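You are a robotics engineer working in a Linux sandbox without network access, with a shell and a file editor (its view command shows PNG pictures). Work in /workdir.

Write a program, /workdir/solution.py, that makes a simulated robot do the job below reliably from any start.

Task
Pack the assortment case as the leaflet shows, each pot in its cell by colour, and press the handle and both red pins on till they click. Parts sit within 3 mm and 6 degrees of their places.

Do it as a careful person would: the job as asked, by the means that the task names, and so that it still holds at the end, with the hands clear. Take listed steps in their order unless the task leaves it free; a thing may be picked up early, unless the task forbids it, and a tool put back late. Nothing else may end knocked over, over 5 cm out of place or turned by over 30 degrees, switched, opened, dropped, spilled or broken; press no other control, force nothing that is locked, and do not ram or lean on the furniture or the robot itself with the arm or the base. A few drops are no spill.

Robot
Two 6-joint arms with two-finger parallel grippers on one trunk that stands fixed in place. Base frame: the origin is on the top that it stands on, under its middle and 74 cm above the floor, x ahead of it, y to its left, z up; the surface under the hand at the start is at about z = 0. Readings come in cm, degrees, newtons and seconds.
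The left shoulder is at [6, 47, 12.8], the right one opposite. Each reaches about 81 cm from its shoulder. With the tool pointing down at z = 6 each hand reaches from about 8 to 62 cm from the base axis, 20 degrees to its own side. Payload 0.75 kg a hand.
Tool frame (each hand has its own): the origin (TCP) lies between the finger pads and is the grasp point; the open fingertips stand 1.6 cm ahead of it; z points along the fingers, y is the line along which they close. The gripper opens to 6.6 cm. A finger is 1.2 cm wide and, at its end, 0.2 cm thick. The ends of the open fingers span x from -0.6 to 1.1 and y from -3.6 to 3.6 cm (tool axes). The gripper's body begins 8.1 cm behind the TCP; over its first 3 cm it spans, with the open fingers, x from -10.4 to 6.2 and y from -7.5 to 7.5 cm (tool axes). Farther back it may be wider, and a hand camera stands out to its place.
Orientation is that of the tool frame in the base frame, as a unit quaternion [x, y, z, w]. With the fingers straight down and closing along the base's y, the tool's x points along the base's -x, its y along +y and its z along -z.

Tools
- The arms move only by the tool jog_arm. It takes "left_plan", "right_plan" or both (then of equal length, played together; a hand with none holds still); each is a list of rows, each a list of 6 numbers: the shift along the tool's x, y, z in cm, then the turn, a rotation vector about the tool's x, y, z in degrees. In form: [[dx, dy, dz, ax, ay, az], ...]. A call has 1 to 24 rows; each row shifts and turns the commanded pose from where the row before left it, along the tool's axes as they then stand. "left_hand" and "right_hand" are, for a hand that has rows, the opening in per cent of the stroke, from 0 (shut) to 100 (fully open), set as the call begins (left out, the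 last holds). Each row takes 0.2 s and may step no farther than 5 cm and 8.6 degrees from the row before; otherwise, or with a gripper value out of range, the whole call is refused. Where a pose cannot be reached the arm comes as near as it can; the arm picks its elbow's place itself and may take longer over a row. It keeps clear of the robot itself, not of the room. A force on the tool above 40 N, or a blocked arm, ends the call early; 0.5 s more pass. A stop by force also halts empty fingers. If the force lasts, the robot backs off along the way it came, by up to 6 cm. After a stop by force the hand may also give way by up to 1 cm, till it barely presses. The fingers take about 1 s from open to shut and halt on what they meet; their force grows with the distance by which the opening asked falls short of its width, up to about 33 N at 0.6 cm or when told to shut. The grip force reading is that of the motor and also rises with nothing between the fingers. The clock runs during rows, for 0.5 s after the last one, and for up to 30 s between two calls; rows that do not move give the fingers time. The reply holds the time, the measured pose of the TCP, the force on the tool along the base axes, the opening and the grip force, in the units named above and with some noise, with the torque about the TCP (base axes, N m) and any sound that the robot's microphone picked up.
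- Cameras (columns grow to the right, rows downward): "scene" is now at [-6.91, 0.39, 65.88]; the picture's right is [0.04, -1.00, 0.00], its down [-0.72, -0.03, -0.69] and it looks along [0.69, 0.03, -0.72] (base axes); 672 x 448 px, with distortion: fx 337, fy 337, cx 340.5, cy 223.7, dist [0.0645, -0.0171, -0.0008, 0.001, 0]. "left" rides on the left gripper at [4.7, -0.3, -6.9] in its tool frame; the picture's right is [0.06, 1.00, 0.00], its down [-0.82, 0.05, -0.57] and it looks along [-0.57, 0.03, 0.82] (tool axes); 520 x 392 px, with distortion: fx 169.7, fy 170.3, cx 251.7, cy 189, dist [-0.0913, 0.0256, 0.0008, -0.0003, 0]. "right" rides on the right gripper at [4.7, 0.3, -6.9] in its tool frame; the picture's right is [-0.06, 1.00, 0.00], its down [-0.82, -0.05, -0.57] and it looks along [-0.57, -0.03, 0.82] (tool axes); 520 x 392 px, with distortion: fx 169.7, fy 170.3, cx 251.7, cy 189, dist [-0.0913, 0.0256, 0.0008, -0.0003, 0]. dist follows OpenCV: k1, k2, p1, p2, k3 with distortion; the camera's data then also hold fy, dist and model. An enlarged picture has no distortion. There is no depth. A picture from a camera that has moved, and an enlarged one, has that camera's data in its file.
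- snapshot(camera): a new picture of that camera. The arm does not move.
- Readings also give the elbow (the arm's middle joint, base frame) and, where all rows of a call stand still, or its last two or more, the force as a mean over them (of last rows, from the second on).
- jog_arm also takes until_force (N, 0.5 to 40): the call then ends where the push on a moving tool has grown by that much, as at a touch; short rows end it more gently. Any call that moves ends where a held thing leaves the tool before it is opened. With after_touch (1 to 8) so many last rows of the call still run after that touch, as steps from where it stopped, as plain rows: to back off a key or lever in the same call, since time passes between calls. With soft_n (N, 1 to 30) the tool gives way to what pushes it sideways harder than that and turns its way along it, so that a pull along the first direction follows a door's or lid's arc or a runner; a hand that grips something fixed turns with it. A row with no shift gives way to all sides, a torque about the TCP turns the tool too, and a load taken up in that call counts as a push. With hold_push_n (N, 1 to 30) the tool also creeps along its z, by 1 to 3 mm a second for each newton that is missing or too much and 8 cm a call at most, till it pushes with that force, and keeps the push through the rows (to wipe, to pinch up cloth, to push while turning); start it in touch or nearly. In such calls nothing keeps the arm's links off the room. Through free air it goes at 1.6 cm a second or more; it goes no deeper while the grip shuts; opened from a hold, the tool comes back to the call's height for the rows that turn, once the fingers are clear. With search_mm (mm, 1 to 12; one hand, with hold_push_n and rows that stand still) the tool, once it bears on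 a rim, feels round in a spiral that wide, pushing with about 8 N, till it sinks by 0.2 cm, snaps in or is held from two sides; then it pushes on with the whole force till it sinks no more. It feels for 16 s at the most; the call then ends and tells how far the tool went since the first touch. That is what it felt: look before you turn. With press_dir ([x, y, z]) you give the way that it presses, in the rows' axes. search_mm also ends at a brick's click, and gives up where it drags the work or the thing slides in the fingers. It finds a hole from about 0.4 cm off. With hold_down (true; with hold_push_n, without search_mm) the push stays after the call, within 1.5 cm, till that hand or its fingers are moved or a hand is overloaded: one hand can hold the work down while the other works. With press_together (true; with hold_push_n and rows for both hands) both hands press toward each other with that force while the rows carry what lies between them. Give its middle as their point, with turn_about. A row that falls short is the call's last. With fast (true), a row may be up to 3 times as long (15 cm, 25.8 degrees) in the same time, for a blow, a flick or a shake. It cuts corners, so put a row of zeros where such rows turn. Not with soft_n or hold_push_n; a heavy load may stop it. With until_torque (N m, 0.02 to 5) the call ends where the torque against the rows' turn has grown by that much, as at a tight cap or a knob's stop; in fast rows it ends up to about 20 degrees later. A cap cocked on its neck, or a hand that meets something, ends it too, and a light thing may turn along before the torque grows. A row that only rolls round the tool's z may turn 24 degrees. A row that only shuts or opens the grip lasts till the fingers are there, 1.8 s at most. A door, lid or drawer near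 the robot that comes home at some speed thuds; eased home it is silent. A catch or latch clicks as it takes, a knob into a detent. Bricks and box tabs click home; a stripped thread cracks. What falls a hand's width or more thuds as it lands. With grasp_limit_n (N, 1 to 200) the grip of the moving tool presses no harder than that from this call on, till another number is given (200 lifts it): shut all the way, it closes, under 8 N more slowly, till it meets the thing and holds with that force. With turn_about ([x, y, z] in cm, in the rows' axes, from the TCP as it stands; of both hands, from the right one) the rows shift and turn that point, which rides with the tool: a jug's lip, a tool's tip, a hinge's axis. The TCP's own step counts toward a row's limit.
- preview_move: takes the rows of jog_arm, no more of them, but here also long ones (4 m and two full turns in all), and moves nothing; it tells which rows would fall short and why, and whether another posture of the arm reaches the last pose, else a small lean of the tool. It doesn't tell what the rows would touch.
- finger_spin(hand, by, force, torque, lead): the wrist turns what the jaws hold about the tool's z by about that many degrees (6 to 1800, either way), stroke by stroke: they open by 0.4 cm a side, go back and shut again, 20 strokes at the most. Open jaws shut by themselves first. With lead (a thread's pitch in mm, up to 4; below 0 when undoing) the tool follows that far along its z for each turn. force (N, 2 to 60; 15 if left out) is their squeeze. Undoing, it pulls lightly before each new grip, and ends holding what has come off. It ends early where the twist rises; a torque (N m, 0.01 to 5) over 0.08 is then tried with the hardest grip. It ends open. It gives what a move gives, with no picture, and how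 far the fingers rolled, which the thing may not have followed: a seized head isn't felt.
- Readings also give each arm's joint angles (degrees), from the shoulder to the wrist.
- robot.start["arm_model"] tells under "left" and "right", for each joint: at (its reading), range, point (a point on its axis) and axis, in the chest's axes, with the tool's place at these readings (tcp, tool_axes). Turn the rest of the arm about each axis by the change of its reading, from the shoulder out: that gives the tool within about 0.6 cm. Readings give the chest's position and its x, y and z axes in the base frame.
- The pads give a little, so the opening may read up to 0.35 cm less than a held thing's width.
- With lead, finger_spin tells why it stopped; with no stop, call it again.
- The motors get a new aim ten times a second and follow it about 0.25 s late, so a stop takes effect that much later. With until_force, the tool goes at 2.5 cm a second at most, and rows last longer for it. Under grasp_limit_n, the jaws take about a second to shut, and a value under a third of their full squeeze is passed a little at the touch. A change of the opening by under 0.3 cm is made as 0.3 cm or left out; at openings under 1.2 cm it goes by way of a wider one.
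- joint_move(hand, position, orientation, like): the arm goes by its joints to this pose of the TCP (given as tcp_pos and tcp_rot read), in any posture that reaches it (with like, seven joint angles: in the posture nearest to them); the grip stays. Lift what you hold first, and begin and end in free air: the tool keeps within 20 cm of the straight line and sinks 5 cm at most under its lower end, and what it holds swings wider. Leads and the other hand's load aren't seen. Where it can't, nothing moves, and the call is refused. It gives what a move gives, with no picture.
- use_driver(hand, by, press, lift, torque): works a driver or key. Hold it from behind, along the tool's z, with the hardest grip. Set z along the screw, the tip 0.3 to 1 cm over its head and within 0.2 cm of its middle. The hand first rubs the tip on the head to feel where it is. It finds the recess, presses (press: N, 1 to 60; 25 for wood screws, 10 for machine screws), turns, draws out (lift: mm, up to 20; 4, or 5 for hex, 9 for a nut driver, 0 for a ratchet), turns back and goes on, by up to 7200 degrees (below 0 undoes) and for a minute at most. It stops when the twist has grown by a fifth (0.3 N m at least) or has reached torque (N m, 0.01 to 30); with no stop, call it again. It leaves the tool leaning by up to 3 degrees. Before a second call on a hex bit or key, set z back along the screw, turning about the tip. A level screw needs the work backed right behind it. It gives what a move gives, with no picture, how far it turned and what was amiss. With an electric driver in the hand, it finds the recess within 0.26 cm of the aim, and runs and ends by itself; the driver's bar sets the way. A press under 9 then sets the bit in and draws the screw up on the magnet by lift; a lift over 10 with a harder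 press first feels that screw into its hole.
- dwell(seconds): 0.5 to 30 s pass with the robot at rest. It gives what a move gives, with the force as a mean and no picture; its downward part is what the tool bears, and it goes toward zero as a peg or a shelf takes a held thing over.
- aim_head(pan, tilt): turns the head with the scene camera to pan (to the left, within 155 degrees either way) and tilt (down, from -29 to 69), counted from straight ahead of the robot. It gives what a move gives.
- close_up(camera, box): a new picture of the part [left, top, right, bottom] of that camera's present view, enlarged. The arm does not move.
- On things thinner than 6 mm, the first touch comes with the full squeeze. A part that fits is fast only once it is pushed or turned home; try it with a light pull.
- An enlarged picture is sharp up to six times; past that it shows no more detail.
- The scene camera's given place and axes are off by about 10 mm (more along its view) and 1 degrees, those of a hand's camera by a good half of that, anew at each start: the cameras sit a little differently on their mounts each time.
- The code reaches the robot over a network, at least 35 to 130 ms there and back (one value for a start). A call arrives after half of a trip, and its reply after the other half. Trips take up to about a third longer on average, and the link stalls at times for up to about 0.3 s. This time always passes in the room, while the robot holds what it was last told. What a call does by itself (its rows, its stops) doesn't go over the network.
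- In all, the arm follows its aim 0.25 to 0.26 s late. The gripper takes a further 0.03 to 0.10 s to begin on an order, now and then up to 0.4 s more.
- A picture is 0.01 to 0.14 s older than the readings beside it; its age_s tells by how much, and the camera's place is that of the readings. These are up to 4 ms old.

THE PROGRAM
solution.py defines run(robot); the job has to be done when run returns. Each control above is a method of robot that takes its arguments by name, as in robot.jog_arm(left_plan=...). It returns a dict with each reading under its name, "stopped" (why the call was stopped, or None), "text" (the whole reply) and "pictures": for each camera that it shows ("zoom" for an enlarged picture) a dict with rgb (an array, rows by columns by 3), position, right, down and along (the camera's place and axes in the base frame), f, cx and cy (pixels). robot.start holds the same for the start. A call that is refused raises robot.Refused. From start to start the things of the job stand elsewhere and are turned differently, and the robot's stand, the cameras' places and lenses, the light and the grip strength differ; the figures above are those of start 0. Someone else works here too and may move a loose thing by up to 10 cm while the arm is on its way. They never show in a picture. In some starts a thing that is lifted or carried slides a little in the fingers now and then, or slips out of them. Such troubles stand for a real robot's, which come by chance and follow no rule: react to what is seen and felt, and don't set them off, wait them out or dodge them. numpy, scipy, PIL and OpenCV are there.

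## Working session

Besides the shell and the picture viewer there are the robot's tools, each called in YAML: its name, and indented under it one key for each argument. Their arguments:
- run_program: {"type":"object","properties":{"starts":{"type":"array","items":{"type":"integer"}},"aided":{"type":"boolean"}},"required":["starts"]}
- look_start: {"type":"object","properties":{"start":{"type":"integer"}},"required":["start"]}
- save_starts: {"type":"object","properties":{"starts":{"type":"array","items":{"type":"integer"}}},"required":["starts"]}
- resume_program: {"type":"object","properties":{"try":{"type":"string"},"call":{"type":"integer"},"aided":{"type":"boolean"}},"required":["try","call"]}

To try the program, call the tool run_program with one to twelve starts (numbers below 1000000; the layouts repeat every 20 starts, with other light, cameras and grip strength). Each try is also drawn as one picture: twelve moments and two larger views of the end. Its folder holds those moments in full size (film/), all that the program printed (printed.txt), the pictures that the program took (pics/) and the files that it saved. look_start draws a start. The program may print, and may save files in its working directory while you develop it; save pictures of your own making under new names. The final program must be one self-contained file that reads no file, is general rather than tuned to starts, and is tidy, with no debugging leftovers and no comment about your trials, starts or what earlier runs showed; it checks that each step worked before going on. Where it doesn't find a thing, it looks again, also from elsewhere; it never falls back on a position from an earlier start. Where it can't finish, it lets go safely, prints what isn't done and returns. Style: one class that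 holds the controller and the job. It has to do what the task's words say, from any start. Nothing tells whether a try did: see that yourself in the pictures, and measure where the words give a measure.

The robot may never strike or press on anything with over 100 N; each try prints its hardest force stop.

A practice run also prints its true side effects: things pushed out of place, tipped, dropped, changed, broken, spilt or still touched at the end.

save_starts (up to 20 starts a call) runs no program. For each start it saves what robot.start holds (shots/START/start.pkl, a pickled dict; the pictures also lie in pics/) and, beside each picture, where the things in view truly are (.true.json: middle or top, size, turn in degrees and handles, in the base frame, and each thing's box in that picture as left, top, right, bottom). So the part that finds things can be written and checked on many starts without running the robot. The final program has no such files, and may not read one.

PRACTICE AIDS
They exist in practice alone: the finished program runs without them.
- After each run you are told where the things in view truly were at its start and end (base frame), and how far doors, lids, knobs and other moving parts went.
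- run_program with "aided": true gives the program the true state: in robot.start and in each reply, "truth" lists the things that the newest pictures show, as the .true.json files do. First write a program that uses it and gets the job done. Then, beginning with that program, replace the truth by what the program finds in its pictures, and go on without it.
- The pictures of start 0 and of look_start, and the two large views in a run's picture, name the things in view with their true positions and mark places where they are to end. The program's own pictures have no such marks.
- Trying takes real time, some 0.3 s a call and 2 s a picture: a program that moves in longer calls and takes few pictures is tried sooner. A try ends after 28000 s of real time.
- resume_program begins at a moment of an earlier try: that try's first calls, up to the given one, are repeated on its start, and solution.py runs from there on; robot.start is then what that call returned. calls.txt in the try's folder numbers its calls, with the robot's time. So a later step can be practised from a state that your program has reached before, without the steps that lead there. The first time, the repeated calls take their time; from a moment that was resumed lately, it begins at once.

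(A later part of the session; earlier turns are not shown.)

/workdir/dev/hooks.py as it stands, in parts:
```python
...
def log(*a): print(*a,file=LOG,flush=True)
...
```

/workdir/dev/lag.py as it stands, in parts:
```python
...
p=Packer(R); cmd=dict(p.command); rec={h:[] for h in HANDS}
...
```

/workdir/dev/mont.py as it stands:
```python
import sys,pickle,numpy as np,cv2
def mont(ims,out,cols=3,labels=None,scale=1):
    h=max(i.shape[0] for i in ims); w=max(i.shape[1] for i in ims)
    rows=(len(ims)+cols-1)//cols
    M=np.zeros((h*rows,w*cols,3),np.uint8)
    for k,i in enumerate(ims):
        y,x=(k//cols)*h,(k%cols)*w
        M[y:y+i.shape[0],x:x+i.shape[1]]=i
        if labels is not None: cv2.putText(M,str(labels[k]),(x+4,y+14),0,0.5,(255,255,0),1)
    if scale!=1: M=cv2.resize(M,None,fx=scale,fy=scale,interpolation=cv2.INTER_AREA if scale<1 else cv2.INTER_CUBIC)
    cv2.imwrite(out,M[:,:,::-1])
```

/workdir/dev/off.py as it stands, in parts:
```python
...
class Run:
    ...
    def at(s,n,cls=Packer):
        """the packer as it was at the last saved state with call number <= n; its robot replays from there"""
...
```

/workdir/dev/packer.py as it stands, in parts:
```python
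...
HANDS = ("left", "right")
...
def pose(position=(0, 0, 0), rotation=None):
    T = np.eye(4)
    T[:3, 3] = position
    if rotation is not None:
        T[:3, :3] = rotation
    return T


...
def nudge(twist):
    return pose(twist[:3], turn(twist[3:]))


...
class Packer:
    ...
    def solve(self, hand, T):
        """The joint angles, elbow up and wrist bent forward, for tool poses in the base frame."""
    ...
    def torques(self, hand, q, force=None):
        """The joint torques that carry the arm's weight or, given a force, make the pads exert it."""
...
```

View /tmp/a.png

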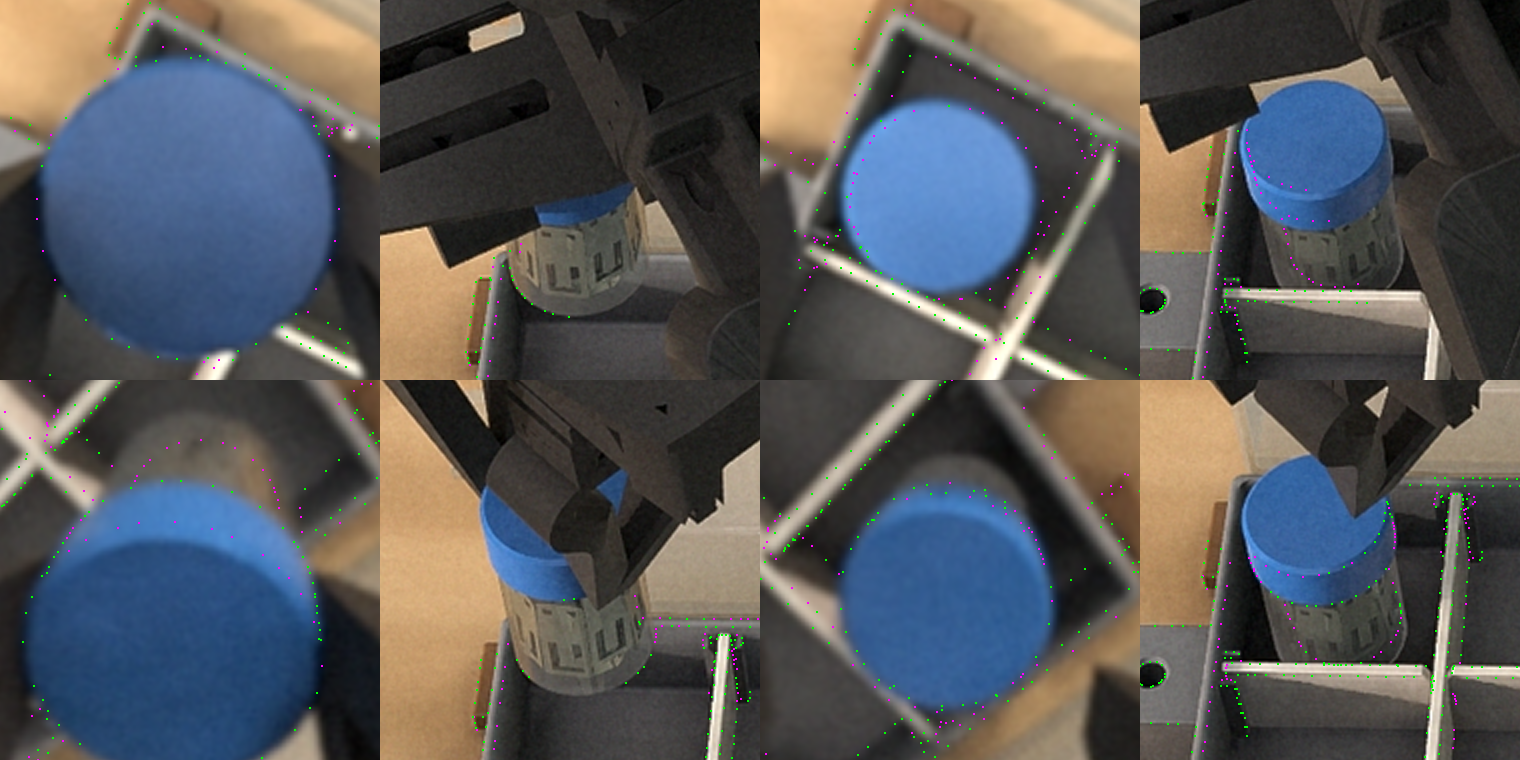

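```bash
cd /workdir; grep -A1 "look" runs/010_start0/log.txt runs/010_start8/log.txt | grep -B1 " pot " | grep -v "^--" | cut -c6-150 | paste - - | awk '{printf "%s %s %s |",$1,$3,""; $1="";print}' | sed 's/look.*cpu [0-9.]*//; s/010_start[0-9]*\/log.txt.//g; s/  */ /g' | cut -c1-150 | head -70; python3 -c "
import json;d=json.load(open('shots/0/pics/000_scene.true.json'));print(d if isinstance(d,dict) and 0 else [ (x.get('name'),x.get('size')) for x in (d if isinstance(d,list) else d.get('things',[]))][:30])"
```

```text
177 right | blue pot 1 [26 29] est-true [ 0.01 0. -0.1 ] true [ 7.8 -24.5 3.6] yaw -90.0/90.0 tilt 0/0.3
179 right | blue pot 1 [26 29] est-true [ 0.01 -0. -0.1 ] true [ 7.8 -24.5 3.6] yaw -90.0/90.0 tilt 0/0.4
184 right | blue pot 1 [79 91] est-true [ 0.04 -0.08 0.01] true [ 7.7 -24.4 6.7] yaw -90.0/89.7 tilt 1/2.6
188 right | blue pot 1 [30 43] est-true [ 0.14 -0.04 -0.05] true [ 2.9 7.5 10.3] yaw -180.0/0.2 tilt 3/3.6
191 right | blue pot 1 [15 42] UNSEEN est-true [ 0.06 -0.03 0.04] true [2.5 7.3 3.9] yaw -179.0/0.4 tilt 2/0.3
193 right | blue pot 1 [16 41] UNSEEN est-true [ 0.06 -0.03 0.04] true [2.5 7.3 3.9] yaw -179.0/0.4 tilt 2/0.3
195 right | blue pot 1 [19 55] UNSEEN est-true [0.06 0.55 0.2 ] true [2.5 7.3 3.9] yaw -179.0/0.0 tilt 2/19.7
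197 right | blue pot 1 [15 41] UNSEEN est-true [ 0.07 -0.64 0.1 ] true [2.5 7.3 3.9] yaw -179.0/0.8 tilt 2/20.3
199 right | blue pot 1 [12 51] UNSEEN est-true [0.06 1.14 0.67] true [2.5 7.3 3.9] yaw -179.0/-0.4 tilt 2/44.7
201 right | blue pot 1 [12 55] UNSEEN est-true [ 0.08 -1.31 0.44] true [2.5 7.3 3.9] yaw -179.0/1.3 tilt 2/45.3
203 right | blue pot 1 [ 8 53] UNSEEN est-true [0.08 1.52 1.49] true [2.5 7.3 3.9] yaw -179.0/-0.6 tilt 2/74.7
205 right | blue pot 1 [12 48] UNSEEN est-true [ 0.1 -1.83 1.18] true [2.5 7.3 3.9] yaw -179.0/1.6 tilt 2/75.3
227 right | blue pot 1 [43 45] est-true [1.06 0.16 0.45] true [-10.2 -1.8 2.5] yaw -88.0/-79.5 tilt 0/35.1
233 left | blue pot 1 [43 46] est-true [0.91 0.13 0.47] true [-10.2 -1.8 2.5] yaw -88.0/-79.5 tilt 0/29.2
235 left | blue pot 1 [43 49] est-true [0.86 0.12 0.47] true [-10.2 -1.8 2.5] yaw -88.0/-79.6 tilt 0/27.7
240 left | blue pot 1 [33 51] est-true [0.62 0.04 0.31] true [-10.2 -1.6 5.6] yaw -88.0/-79.9 tilt 0/24.6
244 left | blue pot 1 [29 56] est-true [-0.23 0.5 0.07] true [2.6 6.8 9.5] yaw 22.0/30.2 tilt 25/1.6
247 left | blue pot 1 [23 56] UNSEEN est-true [-0.25 0.5 -0.03] true [3. 7. 5.6] yaw 21.0/30.2 tilt 25/1.1
249 left | blue pot 1 [35 53] est-true [-0.07 -0.03 -0.03] true [3. 7. 5.6] yaw 21.0/29.4 tilt 25/22.3
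255 left | blue pot 1 [16 51] UNSEEN est-true [-0.24 0.41 -0.2 ] true [2.9 7. 4.5] yaw 18.0/30.0 tilt 18/0.3
257 left | blue pot 1 [17 40] UNSEEN est-true [-0.23 0.41 -0.19] true [2.9 7. 4.5] yaw 18.0/30.0 tilt 18/0.3
259 left | blue pot 1 [12 49] UNSEEN est-true [-0.54 0.93 -0.02] true [2.9 7. 4.5] yaw 18.0/31.2 tilt 18/20.0
261 left | blue pot 1 [17 43] UNSEEN est-true [ 0.07 -0.14 -0.14] true [2.9 7. 4.5] yaw 18.0/28.7 tilt 18/19.9
263 left | blue pot 1 [10 54] UNSEEN est-true [-0.87 1.46 0.47] true [2.9 7. 4.5] yaw 18.0/32.4 tilt 18/45.0
265 left | blue pot 1 [17 42] UNSEEN est-true [ 0.39 -0.77 0.22] true [2.9 7. 4.5] yaw 18.0/27.2 tilt 18/44.8
267 left | blue pot 1 [ 5 39] UNSEEN est-true [-1.11 1.77 1.32] true [2.9 7. 4.5] yaw 18.0/32.9 tilt 18/74.9
269 left | blue pot 1 [14 46] UNSEEN est-true [ 0.61 -1.27 0.98] true [2.9 7. 4.5] yaw 18.0/25.8 tilt 18/74.8
290 right | blue pot 1 [37 47] est-true [ 1.51 -0.56 0.56] true [-10.6 -2.6 2.5] yaw 62.0/-107.2 tilt 0/48.0
296 left | blue pot 1 [39 41] est-true [ 1.26 -0.44 0.51] true [-10.6 -2.6 2.5] yaw 62.0/-107.2 tilt 0/45.8
298 left | blue pot 1 [19 29] est-true [ 1.29 -0.46 0.48] true [-10.6 -2.6 2.5] yaw 62.0/-107.2 tilt 0/45.7
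303 left | blue pot 1 [15 30] est-true [ 1.34 -0.41 0.37] true [-10.6 -2.4 5.7] yaw 62.0/-107.7 tilt 0/44.2
307 left | blue pot 1 [ 40 100] UNSEEN est-true [ 1.23 0.32 -0.74] true [ 1.4 7.1 10.6] yaw 97.0/-75.4 tilt 44/0.4
309 left | blue pot 1 [36 99] UNSEEN est-true [ 1.23 0.32 -0.74] true [ 1.4 7.1 10.6] yaw 97.0/-75.4 tilt 44/0.3
311 left | blue pot 1 [ 48 112] UNSEEN est-true [ 0.58 0.15 -0.58] true [ 1.4 7.1 10.6] yaw 97.0/-75.2 tilt 44/20.0
313 left | blue pot 1 [ 22 105] UNSEEN est-true [ 1.9 0.49 -0.65] true [ 1.4 7.1 10.6] yaw 97.0/-75.5 tilt 44/20.0
315 left | blue pot 1 [61 95] est-true [ 0.01 -0.01 -0.07] true [ 1.4 7.1 10.6] yaw 97.0/-75.2 tilt 44/43.9
319 left | blue pot 1 [28 55] est-true [-0.06 0.05 -0.05] true [2.5 7.4 4.1] yaw 94.0/-74.9 tilt 1/1.5
328 left | blue pot 1 [44 55] est-true [-0.08 -0.02 0.03] true [2.7 7.3 3.8] yaw 95.0/-74.8 tilt 0/0.9
333 right | yellow pot 1 [37 54] est-true [-0. 0. 0.02] true [ 1.4 -18.3 3.6] yaw -90.0/90.0 tilt 0/0.6
335 right | yellow pot 1 [43 60] est-true [ 0.01 0.02 -0.04] true [ 1.4 -18.3 3.6] yaw -90.0/90.0 tilt 0/1.2
341 right | yellow pot 1 [39 67] est-true [ 0.01 -0.07 0.11] true [ 1.3 -18.5 6.8] yaw -90.0/90.1 tilt 0/1.6
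345 right | yellow pot 1 [37 67] est-true [0.04 0.01 0.1 ] true [2.6 2.3 9.5] yaw -75.0/105.0 tilt 2/1.5
348 right | yellow pot 1 [31 67] est-true [ 0.01 -0.1 0.1 ] true [2.4 2.4 3.8] yaw -75.0/105.4 tilt 1/1.7
360 right | yellow pot 1 [47 70] est-true [ 0.05 0.14 -0.09] true [2.5 2.1 3.8] yaw -75.0/105.3 tilt 0/1.9
363 right | green pot 1 [41 52] est-true [ 0.08 0.06 -0.11] true [ 7.8 -18.3 3.6] yaw -90.0/90.0 tilt 0/1.7
365 right | green pot 1 [54 60] est-true [ 0.09 0.07 -0.12] true [ 7.8 -18.3 3.6] yaw -90.0/90.0 tilt 0/1.7
371 right | green pot 1 [37 65] est-true [ 0.06 -0.04 0.02] true [ 7.8 -18.3 6.9] yaw -90.0/90.1 tilt 0/1.9
374 right | green pot 1 [30 67] UNSEEN est-true [ 0.1 -0.08 0.11] true [ 2.4 -2.5 9.4] yaw -75.0/104.9 tilt 2/0.2
376 right | green pot 1 [30 67] UNSEEN est-true [ 0.11 -0.07 0.08] true [ 2.4 -2.5 9.4] yaw -75.0/104.9 tilt 2/0.2
378 right | green pot 1 [28 65] UNSEEN est-true [-0.18 -0.59 0.21] true [ 2.4 -2.5 9.4] yaw -75.0/107.1 tilt 2/20.0
380 right | green pot 1 [19 57] UNSEEN est-true [0.42 0.44 0.16] true [ 2.4 -2.5 9.4] yaw -75.0/106.3 tilt 2/20.0
382 right | green pot 1 [ 5 47] UNSEEN est-true [-0.48 -1.13 0.63] true [ 2.4 -2.5 9.4] yaw -75.0/115.5 tilt 2/45.0
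384 right | green pot 1 [18 33] est-true [0.8 1.2 0.35] true [ 2.4 -2.5 9.4] yaw -75.0/114.6 tilt 2/44.8
388 right | green pot 1 [39 78] est-true [ 0.09 -0.01 -0.09] true [-0.9 -8.3 6.1] yaw -72.0/105.5 tilt 3/3.9
395 right | green pot 1 [53 83] est-true [ 0.1 0.01 -0.1 ] true [-0.9 -8.1 6.1] yaw -73.0/104.8 tilt 5/5.7
402 right | green pot 1 [ 3 75] UNSEEN est-true [ 0.06 -0.09 -1.47] true [-0.8 -8. 6.2] yaw -74.0/104.3 tilt 4/2.4
404 right | green pot 1 [71 91] est-true [ 0.05 -0.03 -0.02] true [-0.8 -8. 6.2] yaw -74.0/104.4 tilt 4/3.1
188 right | blue pot 1 [55 55] est-true [ 0.01 0.05 -0.02] true [ 7.8 -24.5 3.6] yaw -90.0/90.0 tilt 0/1.0
190 right | blue pot 1 [48 56] est-true [ 0. 0.06 -0.01] true [ 7.8 -24.5 3.6] yaw -90.0/90.0 tilt 0/1.2
195 right | blue pot 1 [68 96] est-true [ 0.09 -0.04 -0.01] true [ 7.8 -24.5 7.1] yaw -90.0/89.7 tilt 0/2.6
200 right | blue pot 1 [20 50] UNSEEN est-true [ 0.08 -0.11 -0.06] true [2.5 7.4 9.6] yaw -135.0/44.8 tilt 2/0.1
202 right | blue pot 1 [21 50] UNSEEN est-true [ 0.08 -0.12 -0.06] true [2.5 7.4 9.6] yaw -135.0/44.8 tilt 2/0.2
204 right | blue pot 1 [17 43] UNSEEN est-true [-0.31 -0.52 0.09] true [2.5 7.4 9.6] yaw -135.0/45.6 tilt 2/20.0
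206 right | blue pot 1 [23 50] est-true [ 0.1 0.08 -0.05] true [2.5 7.4 9.6] yaw -135.0/44.7 tilt 2/4.6
209 right | blue pot 1 [17 49] UNSEEN est-true [ 0.08 0.11 -0.01] true [2.5 7.3 4.4] yaw -135.0/44.9 tilt 2/0.5
211 right | blue pot 1 [19 49] UNSEEN est-true [ 0.07 0.11 -0. ] true [2.5 7.3 4.4] yaw -135.0/44.9 tilt 2/0.4
213 right | blue pot 1 [17 52] UNSEEN est-true [-0.33 -0.28 0.12] true [2.5 7.3 4.4] yaw -135.0/44.4 tilt 2/19.7
215 right | blue pot 1 [21 49] UNSEEN est-true [0.48 0.53 0.08] true [2.5 7.3 4.4] yaw -135.0/45.4 tilt 2/20.3
217 right | blue pot 1 [ 7 39] UNSEEN est-true [-0.77 -0.69 0.53] true [2.5 7.3 4.4] yaw -135.0/43.5 tilt 2/44.7
219 right | blue pot 1 [11 52] UNSEEN est-true [0.92 0.98 0.46] true [2.5 7.3 4.4] yaw -135.0/46.3 tilt 2/45.3
[('long divider', [19.5, 0.3, 2.4]), ('short divider', [9.7, 0.3, 2.4]), ('short divider', [9.7, 0.3, 2.4]), ('short divider', [9.7, 0.3, 2.4]), ('blue-lidded pot', [3.3, 3.3, 5.0]), ('yellow-lidded pot', [3.3, 3.3, 5.0]), ('green-lidded pot', [3.3, 3.3, 5.0]), ('red-lidded pot', [3.3, 3.3, 5.0]), ('red-lidded pot', [3.3, 3.3, 5.0]), ('blue-lidded pot', [3.3, 3.3, 5.0]), ('yellow-lidded pot', [3.3, 3.3, 5.0]), ('green-lidded pot', [3.3, 3.3, 5.0]), ('clear case lid', [25.0, 11.1, 4.5]), ('black case handle', [9.0, 1.6, 3.6]), ('red locking pin', [1.5, 1.5, 6.4]), ('red locking pin', [1.5, 1.5, 6.4])]
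```

```bash
cd /workdir; python3 dev/z.py 010_start0 6 500 179 341 365 374
```

```text
179 {'blue pot 1': True} [26 29] err [ 0.01 -0.   -0.1 ] tilt 0.4/0
341 {'yellow pot 1': True} [39 67] err [ 0.01 -0.07  0.11] tilt 1.6/0
365 {'green pot 1': True} [54 60] err [ 0.09  0.07 -0.12] tilt 1.7/0
374 {'green pot 1': False} [30 67] err [ 0.1  -0.08  0.11] tilt 0.2/2
```

View /tmp/a.png

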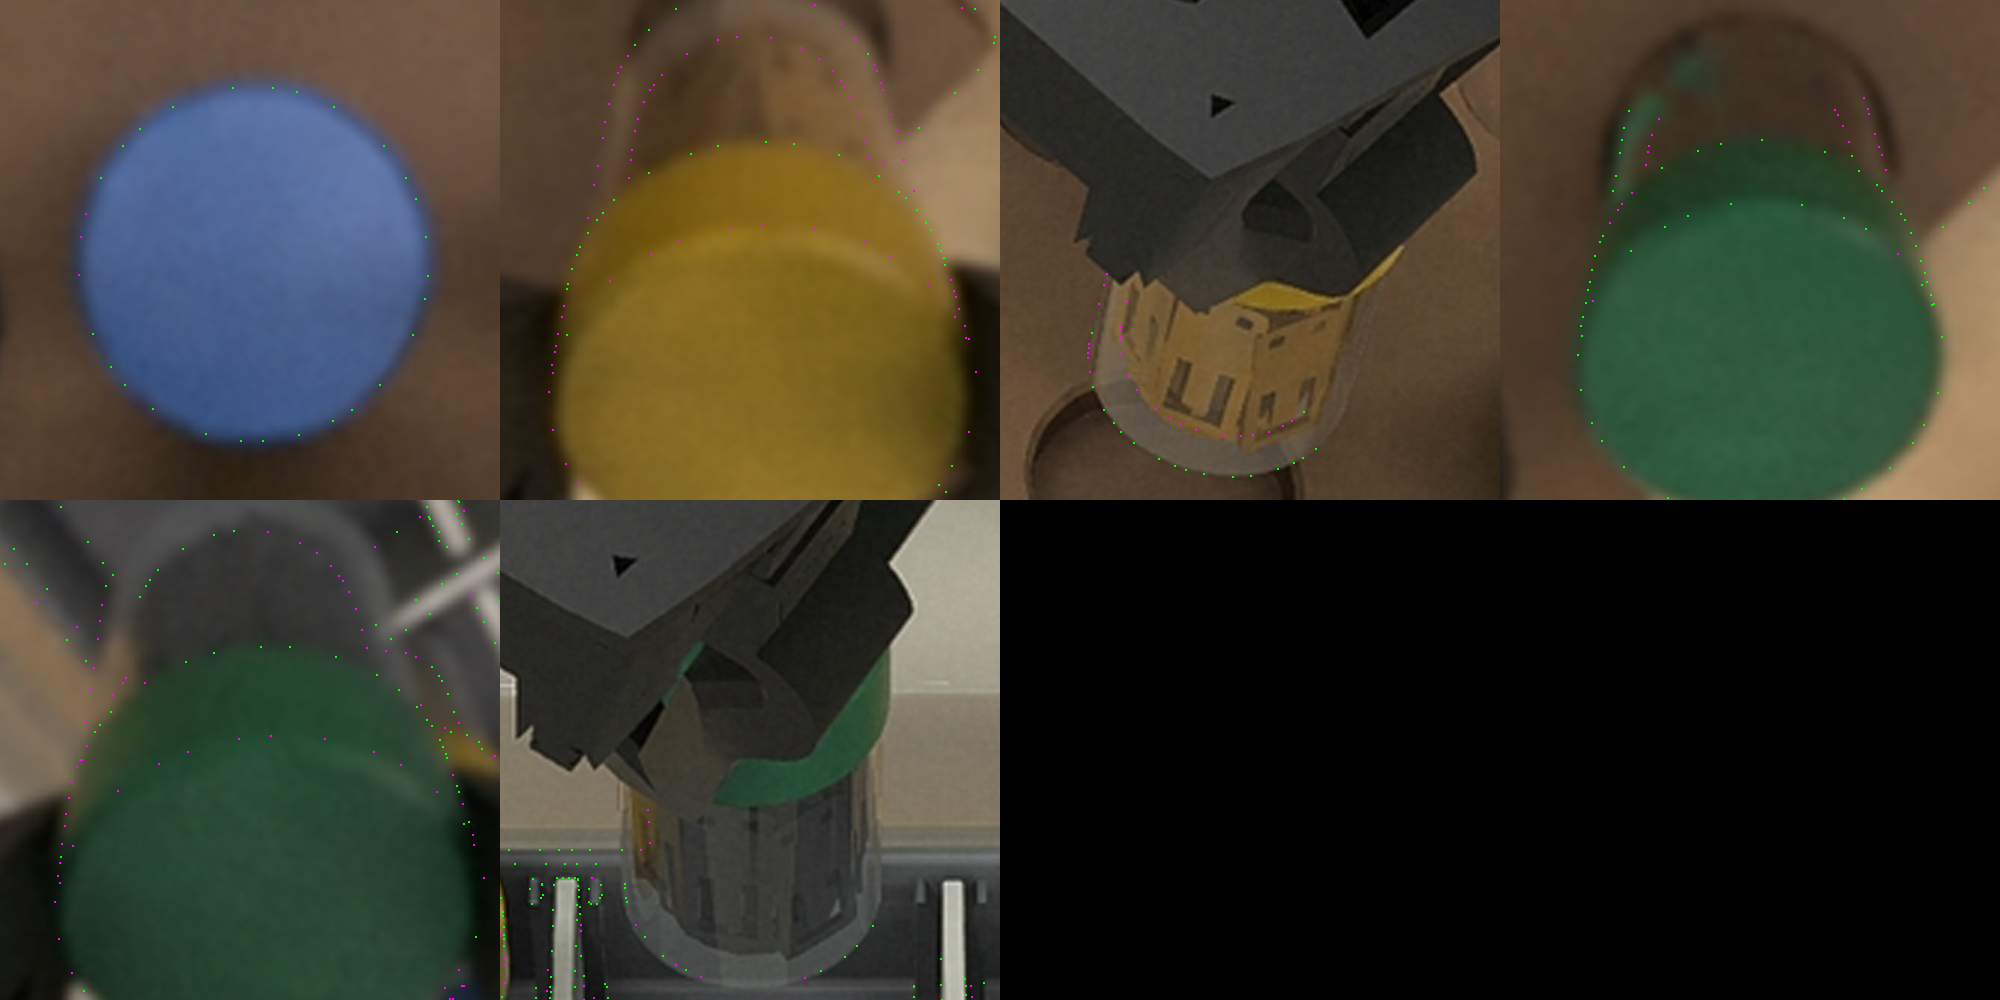

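```bash
cd /workdir; python3 dev/z.py 010_start7 3 480 116 120 123 137
```

```text
116 {'short divider 1': True} [101 136] err [-0.08 -0.01  0.11] tilt 8.8/8
120 {'short divider 1': True} [29 49] err [-0.06 -0.    0.1 ] tilt 5.2/5
123 {'short divider 1': True} [28 49] err [-0.15 -0.15  0.19] tilt 4.8/5
137 {'short divider 1': True} [31 53] err [-0.23 -0.12  0.23] tilt 4.1/2
```

View /tmp/a.png

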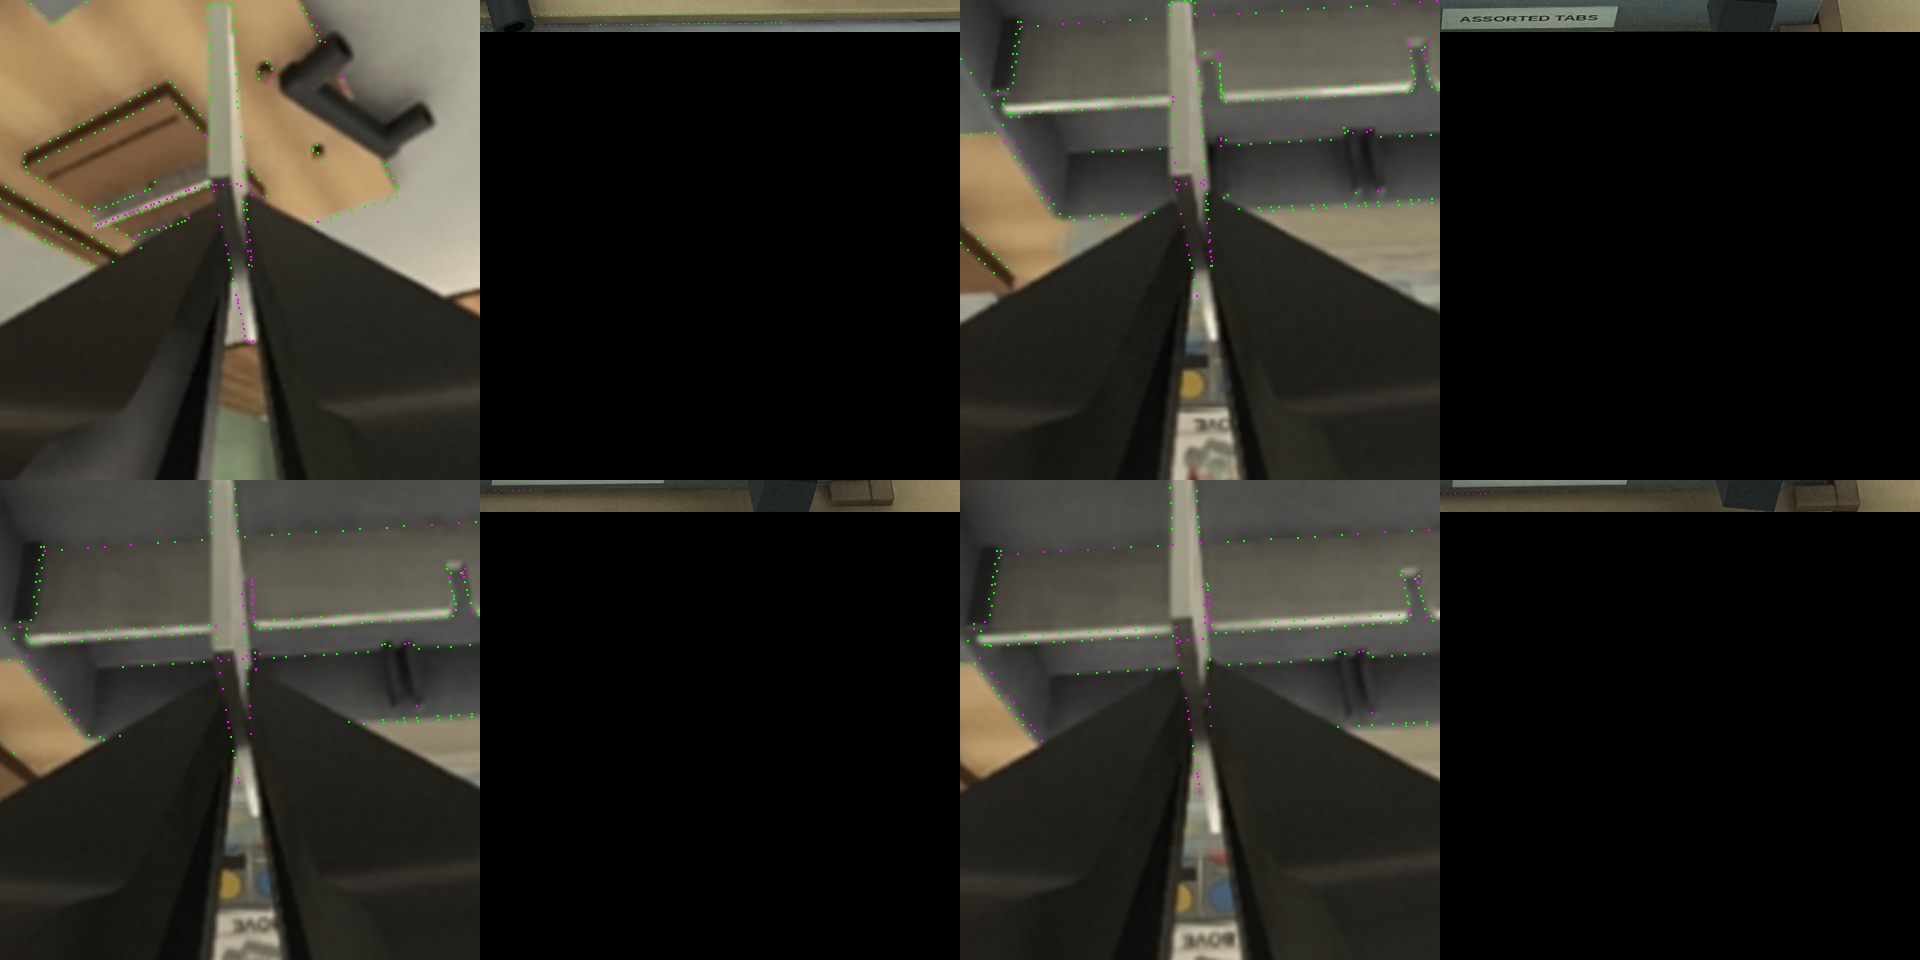

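```bash
cd /workdir; cat dev/lag.py; cat > dev/lag2.py <<'E'
import sys; sys.path.insert(0,'/workdir/dev')
from off import *
out=[]
for run in sys.argv[1:]:
    r=Run(run); p=r.at(10**6); cmd={}; prev={}
    for n,k,a,x in r.D['calls']:
        if k=='joint_move':
            cmd[a['hand']]=pose(a['position'],Rotation.from_quat(a['orientation']).as_matrix())
        if k not in('jog_arm','joint_move'): continue
        q={h:p.solve(h,pose(x[h+'_tcp_pos'],Rotation.from_quat(x[h+'_tcp_rot']).as_matrix())) for h in HANDS}
        for h in HANDS:
            if k=='jog_arm' and h+'_plan' in a and h in cmd:
                cs=[p.solve(h,cmd[h])]
                for row in a[h+'_plan']:
                    cmd[h]=cmd[h]@nudge(np.array(row)*np.r_[1,1,1,np.radians([1,1,1])]); cs.append(p.solve(h,cmd[h]))
                if x['stopped']: del cmd[h]; continue
                out.append(dict(run=run,n=n,h=h,cs=np.array(cs),q0=prev[h],q=q[h],tau=p.torques(h,q[h]),z=x[h+'_tcp_pos'][2],grip=h+'_hand' in a,F=x[h+'_force'],w=x[h+'_grip_width']))
        prev=q
pickle.dump(out,open('/tmp/lag.pkl','wb')); print(len(out))
E
python3 dev/lag2.py 010_start0 010_start1 010_start7 010_start8
cat > /tmp/l.py <<'E'
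import pickle,numpy as np
np.set_printoptions(suppress=True,precision=3,linewidth=200)
D=[d for d in pickle.load(open('/tmp/lag.pkl','rb')) if d['z']>7.5 and not d['grip']]
for j in range(6):
  print('joint',j)
  for run in sorted({d['run'] for d in D}):
    for h in('left','right'):
        A=[];b=[]
        for d in D:
            if d['run']!=run or d['h']!=h: continue
            c=np.degrees(d['cs'][:,j]); dq=np.degrees(d['q'][j]-d['q0'][j])
            tail=c[-1]-c[max(len(c)-6,0)]
            if abs(dq)<.5 or np.sign(dq)!=np.sign(tail): continue
            w=np.sign(dq); A.append([1,d['tau'][j],w,w*abs(d['tau'][j])]); b.append(c[-1]-np.degrees(d['q'][j]))
        A=np.array(A);b=np.array(b)
        if len(b)<15: continue
        r=[]
        for k in(3,4):
            x=np.linalg.lstsq(A[:,:k],b,rcond=1e-6)[0]; r+=[x,round(float(np.std(A[:,:k]@x-b)),3)]
        print('  ',run[4:],h[0],len(b),*r)
E
python3 /tmp/l.py
```

```text
import sys,glob,pickle; sys.path.insert(0,'/workdir/dev')
from packer import *
np.set_printoptions(suppress=True,precision=2,linewidth=220)
D=pickle.load(open(glob.glob('/workdir/runs/%s*/dev.pkl'%sys.argv[1])[0],'rb'))
class R: start=D['start']
p=Packer(R); cmd=dict(p.command); rec={h:[] for h in HANDS}
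for n,k,a,r in D['calls']:
    if k=='joint_move': cmd[a['hand']]=pose(a['position'],Rotation.from_quat(a['orientation']).as_matrix()); p.note(r)
    if k!='jog_arm': continue
    h='left' if 'left_plan' in a else 'right'; q0=p.q[h].copy(); c0=p.solve(h,cmd[h])
    for row in a[h+'_plan']: cmd[h]=cmd[h]@nudge(np.r_[row[:3],np.radians(row[3:])])
    p.note(r); c=p.solve(h,cmd[h]); rec[h].append((n,len(a[h+'_plan']),np.degrees(c-c0),np.degrees(p.q[h]-q0),np.degrees(c-p.q[h]),p.torques(h,p.q[h]),r['t']))
if __name__=='__main__':
  for h in HANDS:
    for n,m,dc,dq,lag,tq,t in rec[h]:
        if int(sys.argv[2])<=n<=int(sys.argv[3]): print(n,m,'dcmd',dc,'dq',dq,'lag',lag)
749
joint 0
   start0 l 38 [0.209 0.    0.317] 0.298 [0.209 0.    0.317 0.   ] 0.298
   start0 r 34 [0.076 0.    0.368] 0.192 [0.076 0.    0.368 0.   ] 0.192
   start1 l 30 [-0.001  0.     0.241] 0.166 [-0.001  0.     0.241  0.   ] 0.166
   start1 r 16 [0.025 0.    0.259] 0.158 [0.025 0.    0.259 0.   ] 0.158
   start7 l 23 [0.023 0.    0.385] 0.126 [0.023 0.    0.385 0.   ] 0.126
   start7 r 20 [-0.069  0.     0.302] 0.13 [-0.069  0.     0.302  0.   ] 0.13
   start8 l 42 [-0.015  0.     0.319] 0.224 [-0.015  0.     0.319  0.   ] 0.224
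   start8 r 22 [0.029 0.    0.207] 0.16 [0.029 0.    0.207 0.   ] 0.16
joint 1
   start0 l 47 [0.678 0.216 0.679] 0.356 [-0.009  0.134 -0.132  0.106] 0.32
   start0 r 44 [-0.548  0.001  0.746] 1.644 [-2.647 -0.206 -2.283  0.391] 1.443
   start1 l 40 [0.547 0.215 0.73 ] 0.197 [0.003 0.149 0.107 0.078] 0.172
   start1 r 20 [0.04  0.125 0.673] 0.279 [-0.477  0.086 -0.238  0.123] 0.171
   start7 l 24 [0.449 0.192 0.757] 0.186 [0.04  0.149 0.256 0.06 ] 0.16
   start7 r 23 [0.383 0.203 0.515] 0.139 [-0.03   0.146 -0.004  0.081] 0.109
   start8 l 55 [0.114 0.142 0.606] 0.292 [-0.141  0.111  0.262  0.045] 0.282
   start8 r 27 [0.292 0.157 0.664] 0.204 [0.018 0.128 0.312 0.045] 0.185
joint 2
   start0 l 47 [-0.798 -0.039  0.386] 0.359 [-2.08  -0.34   2.563 -0.51 ] 0.355
   start0 r 46 [-29.475  -6.713  -0.11 ] 1.702 [-29.638  -6.748 -21.166   4.941] 1.487
   start1 l 47 [1.251 0.482 0.571] 0.333 [ 2.713  0.823 -2.171  0.643] 0.326
   start1 r 20 [2.076 0.601 0.559] 0.265 [ 0.742  0.291 -2.479  0.7  ] 0.236
   start7 l 26 [-5.358 -1.144  0.42 ] 0.448 [-5.394 -1.152  2.619 -0.501] 0.445
   start7 r 26 [0.487 0.197 0.449] 0.155 [ 0.409  0.178  0.845 -0.094] 0.153
   start8 l 53 [-0.82  -0.107  0.407] 0.308 [-1.151 -0.184  1.851 -0.343] 0.302
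   start8 r 26 [2.081 0.657 0.47 ] 0.327 [ 1.755  0.583 -0.475  0.217] 0.325
joint 3
   start0 l 34 [-0.19   1.107  0.095] 0.139 [-0.194  1.109  0.086  0.066] 0.139
   start0 r 29 [-0.027  0.945  0.075] 0.176 [-0.016  0.545  0.033  0.662] 0.173
   start1 l 26 [-0.044  0.472  0.097] 0.125 [-0.039 -0.116  0.086  0.639] 0.124
   start1 r 16 [0.038 0.66  0.042] 0.122 [ 0.024  0.736  0.098 -0.421] 0.116
   start7 l 19 [0.012 0.433 0.185] 0.131 [ 0.016  0.457  0.24  -0.326] 0.125
   start7 r 25 [0.15  1.084 0.13 ] 0.23 [0.128 1.04  0.035 0.369] 0.226
   start8 l 34 [-0.01   0.645  0.078] 0.185 [0.012 0.193 0.027 0.648] 0.173
   start8 r 19 [0.106 0.378 0.193] 0.152 [0.112 0.338 0.114 0.375] 0.141
joint 4
   start0 l 44 [-0.011 -0.083  0.176] 0.252 [-0.016  0.847  0.204 -1.152] 0.251
   start0 r 38 [-0.291  1.757  0.043] 0.305 [-0.303  1.508 -0.085  1.343] 0.285
   start1 l 46 [ 0.277 -1.616  0.247] 0.256 [ 0.274 -3.072  0.194  2.026] 0.25
   start1 r 16 [-0.025 -0.041  0.132] 0.212 [-0.074  0.118  0.018  1.11 ] 0.196
   start7 l 26 [-0.036  1.806  0.136] 0.31 [-0.016  2.128  0.239 -1.389] 0.298
   start7 r 25 [-0.14   0.484  0.067] 0.166 [-0.149 -1.03   0.031  1.625] 0.163
   start8 l 54 [-0.094  0.566  0.074] 0.262 [-0.082  0.543  0.018  0.492] 0.259
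   start8 r 28 [ 0.076 -0.461  0.137] 0.203 [ 0.082 -0.821  0.172 -0.576] 0.197
joint 5
   start0 l 42 [0.243 0.    0.331] 0.391 [0.243 0.    0.331 0.   ] 0.391
   start0 r 33 [0.166 0.    0.322] 0.248 [0.166 0.    0.322 0.   ] 0.248
   start1 l 32 [ 0.03  -0.     0.251] 0.218 [ 0.03  -0.     0.251 -0.   ] 0.218
   start1 r 21 [0.029 0.    0.302] 0.266 [0.029 0.    0.302 0.   ] 0.266
   start7 l 24 [0.018 0.    0.302] 0.208 [0.018 0.    0.302 0.   ] 0.208
   start7 r 27 [-0.059  0.     0.247] 0.284 [-0.059  0.     0.247  0.   ] 0.284
   start8 l 43 [-0.149  0.     0.299] 0.205 [-0.149  0.     0.299  0.   ] 0.205
   start8 r 23 [-0.005  0.     0.186] 0.222 [-0.005  0.     0.186  0.   ] 0.222
```

```bash
cd /workdir; cat > /tmp/l.py <<'E'
import pickle,numpy as np
np.set_printoptions(suppress=True,precision=3,linewidth=200)
D=[d for d in pickle.load(open('/tmp/lag.pkl','rb')) if not d['grip']]
for j in range(6):
    same=[];rev=[];still=[]
    last={}
    for d in D:
        k=(d['run'],d['h']); e=last.get(k); last[k]=d
        if e is None or min(d['z'],e['z'])<7.5 or np.degrees(np.abs(d['q']-d['q0'])).max()>9 or np.abs(d['q0']-e['q']).max()>.003: continue
        f=lambda d:(np.degrees(d['cs'][-1,j]-d['q'][j]),np.degrees(d['q'][j]-d['q0'][j]),np.degrees(d['cs'][-1,j]-d['cs'][max(len(d['cs'])-6,0),j]))
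        l1,m1,t1=f(e); l2,m2,t2=f(d)
        if abs(m1)>.3 and abs(m2)>.15 and t1*m1>0:
            (same if m1*m2>0 else rev).append(((l2-l1)*np.sign(m2),abs(d['tau'][j]),abs(m2),len(d['cs']),abs(m1)))
    for nm,x in(('same',same),('rev',rev)):
        x=np.array(x)
        if len(x)<6: continue
        A=np.column_stack([np.ones(len(x)),x[:,1]*(j in(1,)),np.log(x[:,2]),np.log(x[:,4])]); c=np.linalg.lstsq(A,x[:,0],rcond=1e-6)[0]
        print(j,nm,len(x),'mean %.2f sd %.2f'%(x[:,0].mean(),x[:,0].std()),'coef 1,tau,log m2,log m1',c,'res %.2f'%np.std(A@c-x[:,0]))
E
python3 /tmp/l.py
```

```text
0 same 38 mean -0.01 sd 0.21 coef 1,tau,log m2,log m1 [-0.051  0.     0.018  0.012] res 0.20
0 rev 6 mean 0.68 sd 0.33 coef 1,tau,log m2,log m1 [ 0.749 -0.     0.257 -0.006] res 0.30
1 same 52 mean 0.00 sd 0.26 coef 1,tau,log m2,log m1 [ 0.023  0.007 -0.025 -0.022] res 0.25
1 rev 9 mean 1.27 sd 0.52 coef 1,tau,log m2,log m1 [ 0.226  0.122 -0.214 -0.029] res 0.48
2 same 53 mean 0.01 sd 0.36 coef 1,tau,log m2,log m1 [ 0.018  0.     0.052 -0.012] res 0.35
2 rev 19 mean 0.52 sd 0.97 coef 1,tau,log m2,log m1 [ 0.312 -0.     0.192  0.16 ] res 0.92
3 same 29 mean -0.04 sd 0.25 coef 1,tau,log m2,log m1 [-0.074  0.     0.06   0.03 ] res 0.24
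3 rev 17 mean 0.10 sd 0.35 coef 1,tau,log m2,log m1 [0.143 0.    0.172 0.034] res 0.28
4 same 49 mean -0.02 sd 0.32 coef 1,tau,log m2,log m1 [-0.072 -0.     0.041  0.019] res 0.31
4 rev 13 mean 0.06 sd 0.42 coef 1,tau,log m2,log m1 [ 0.252  0.     0.106 -0.122] res 0.38
5 same 43 mean -0.06 sd 0.25 coef 1,tau,log m2,log m1 [-0.044  0.     0.016 -0.007] res 0.25
5 rev 15 mean 0.49 sd 0.34 coef 1,tau,log m2,log m1 [ 0.454 -0.     0.025  0.08 ] res 0.33
```

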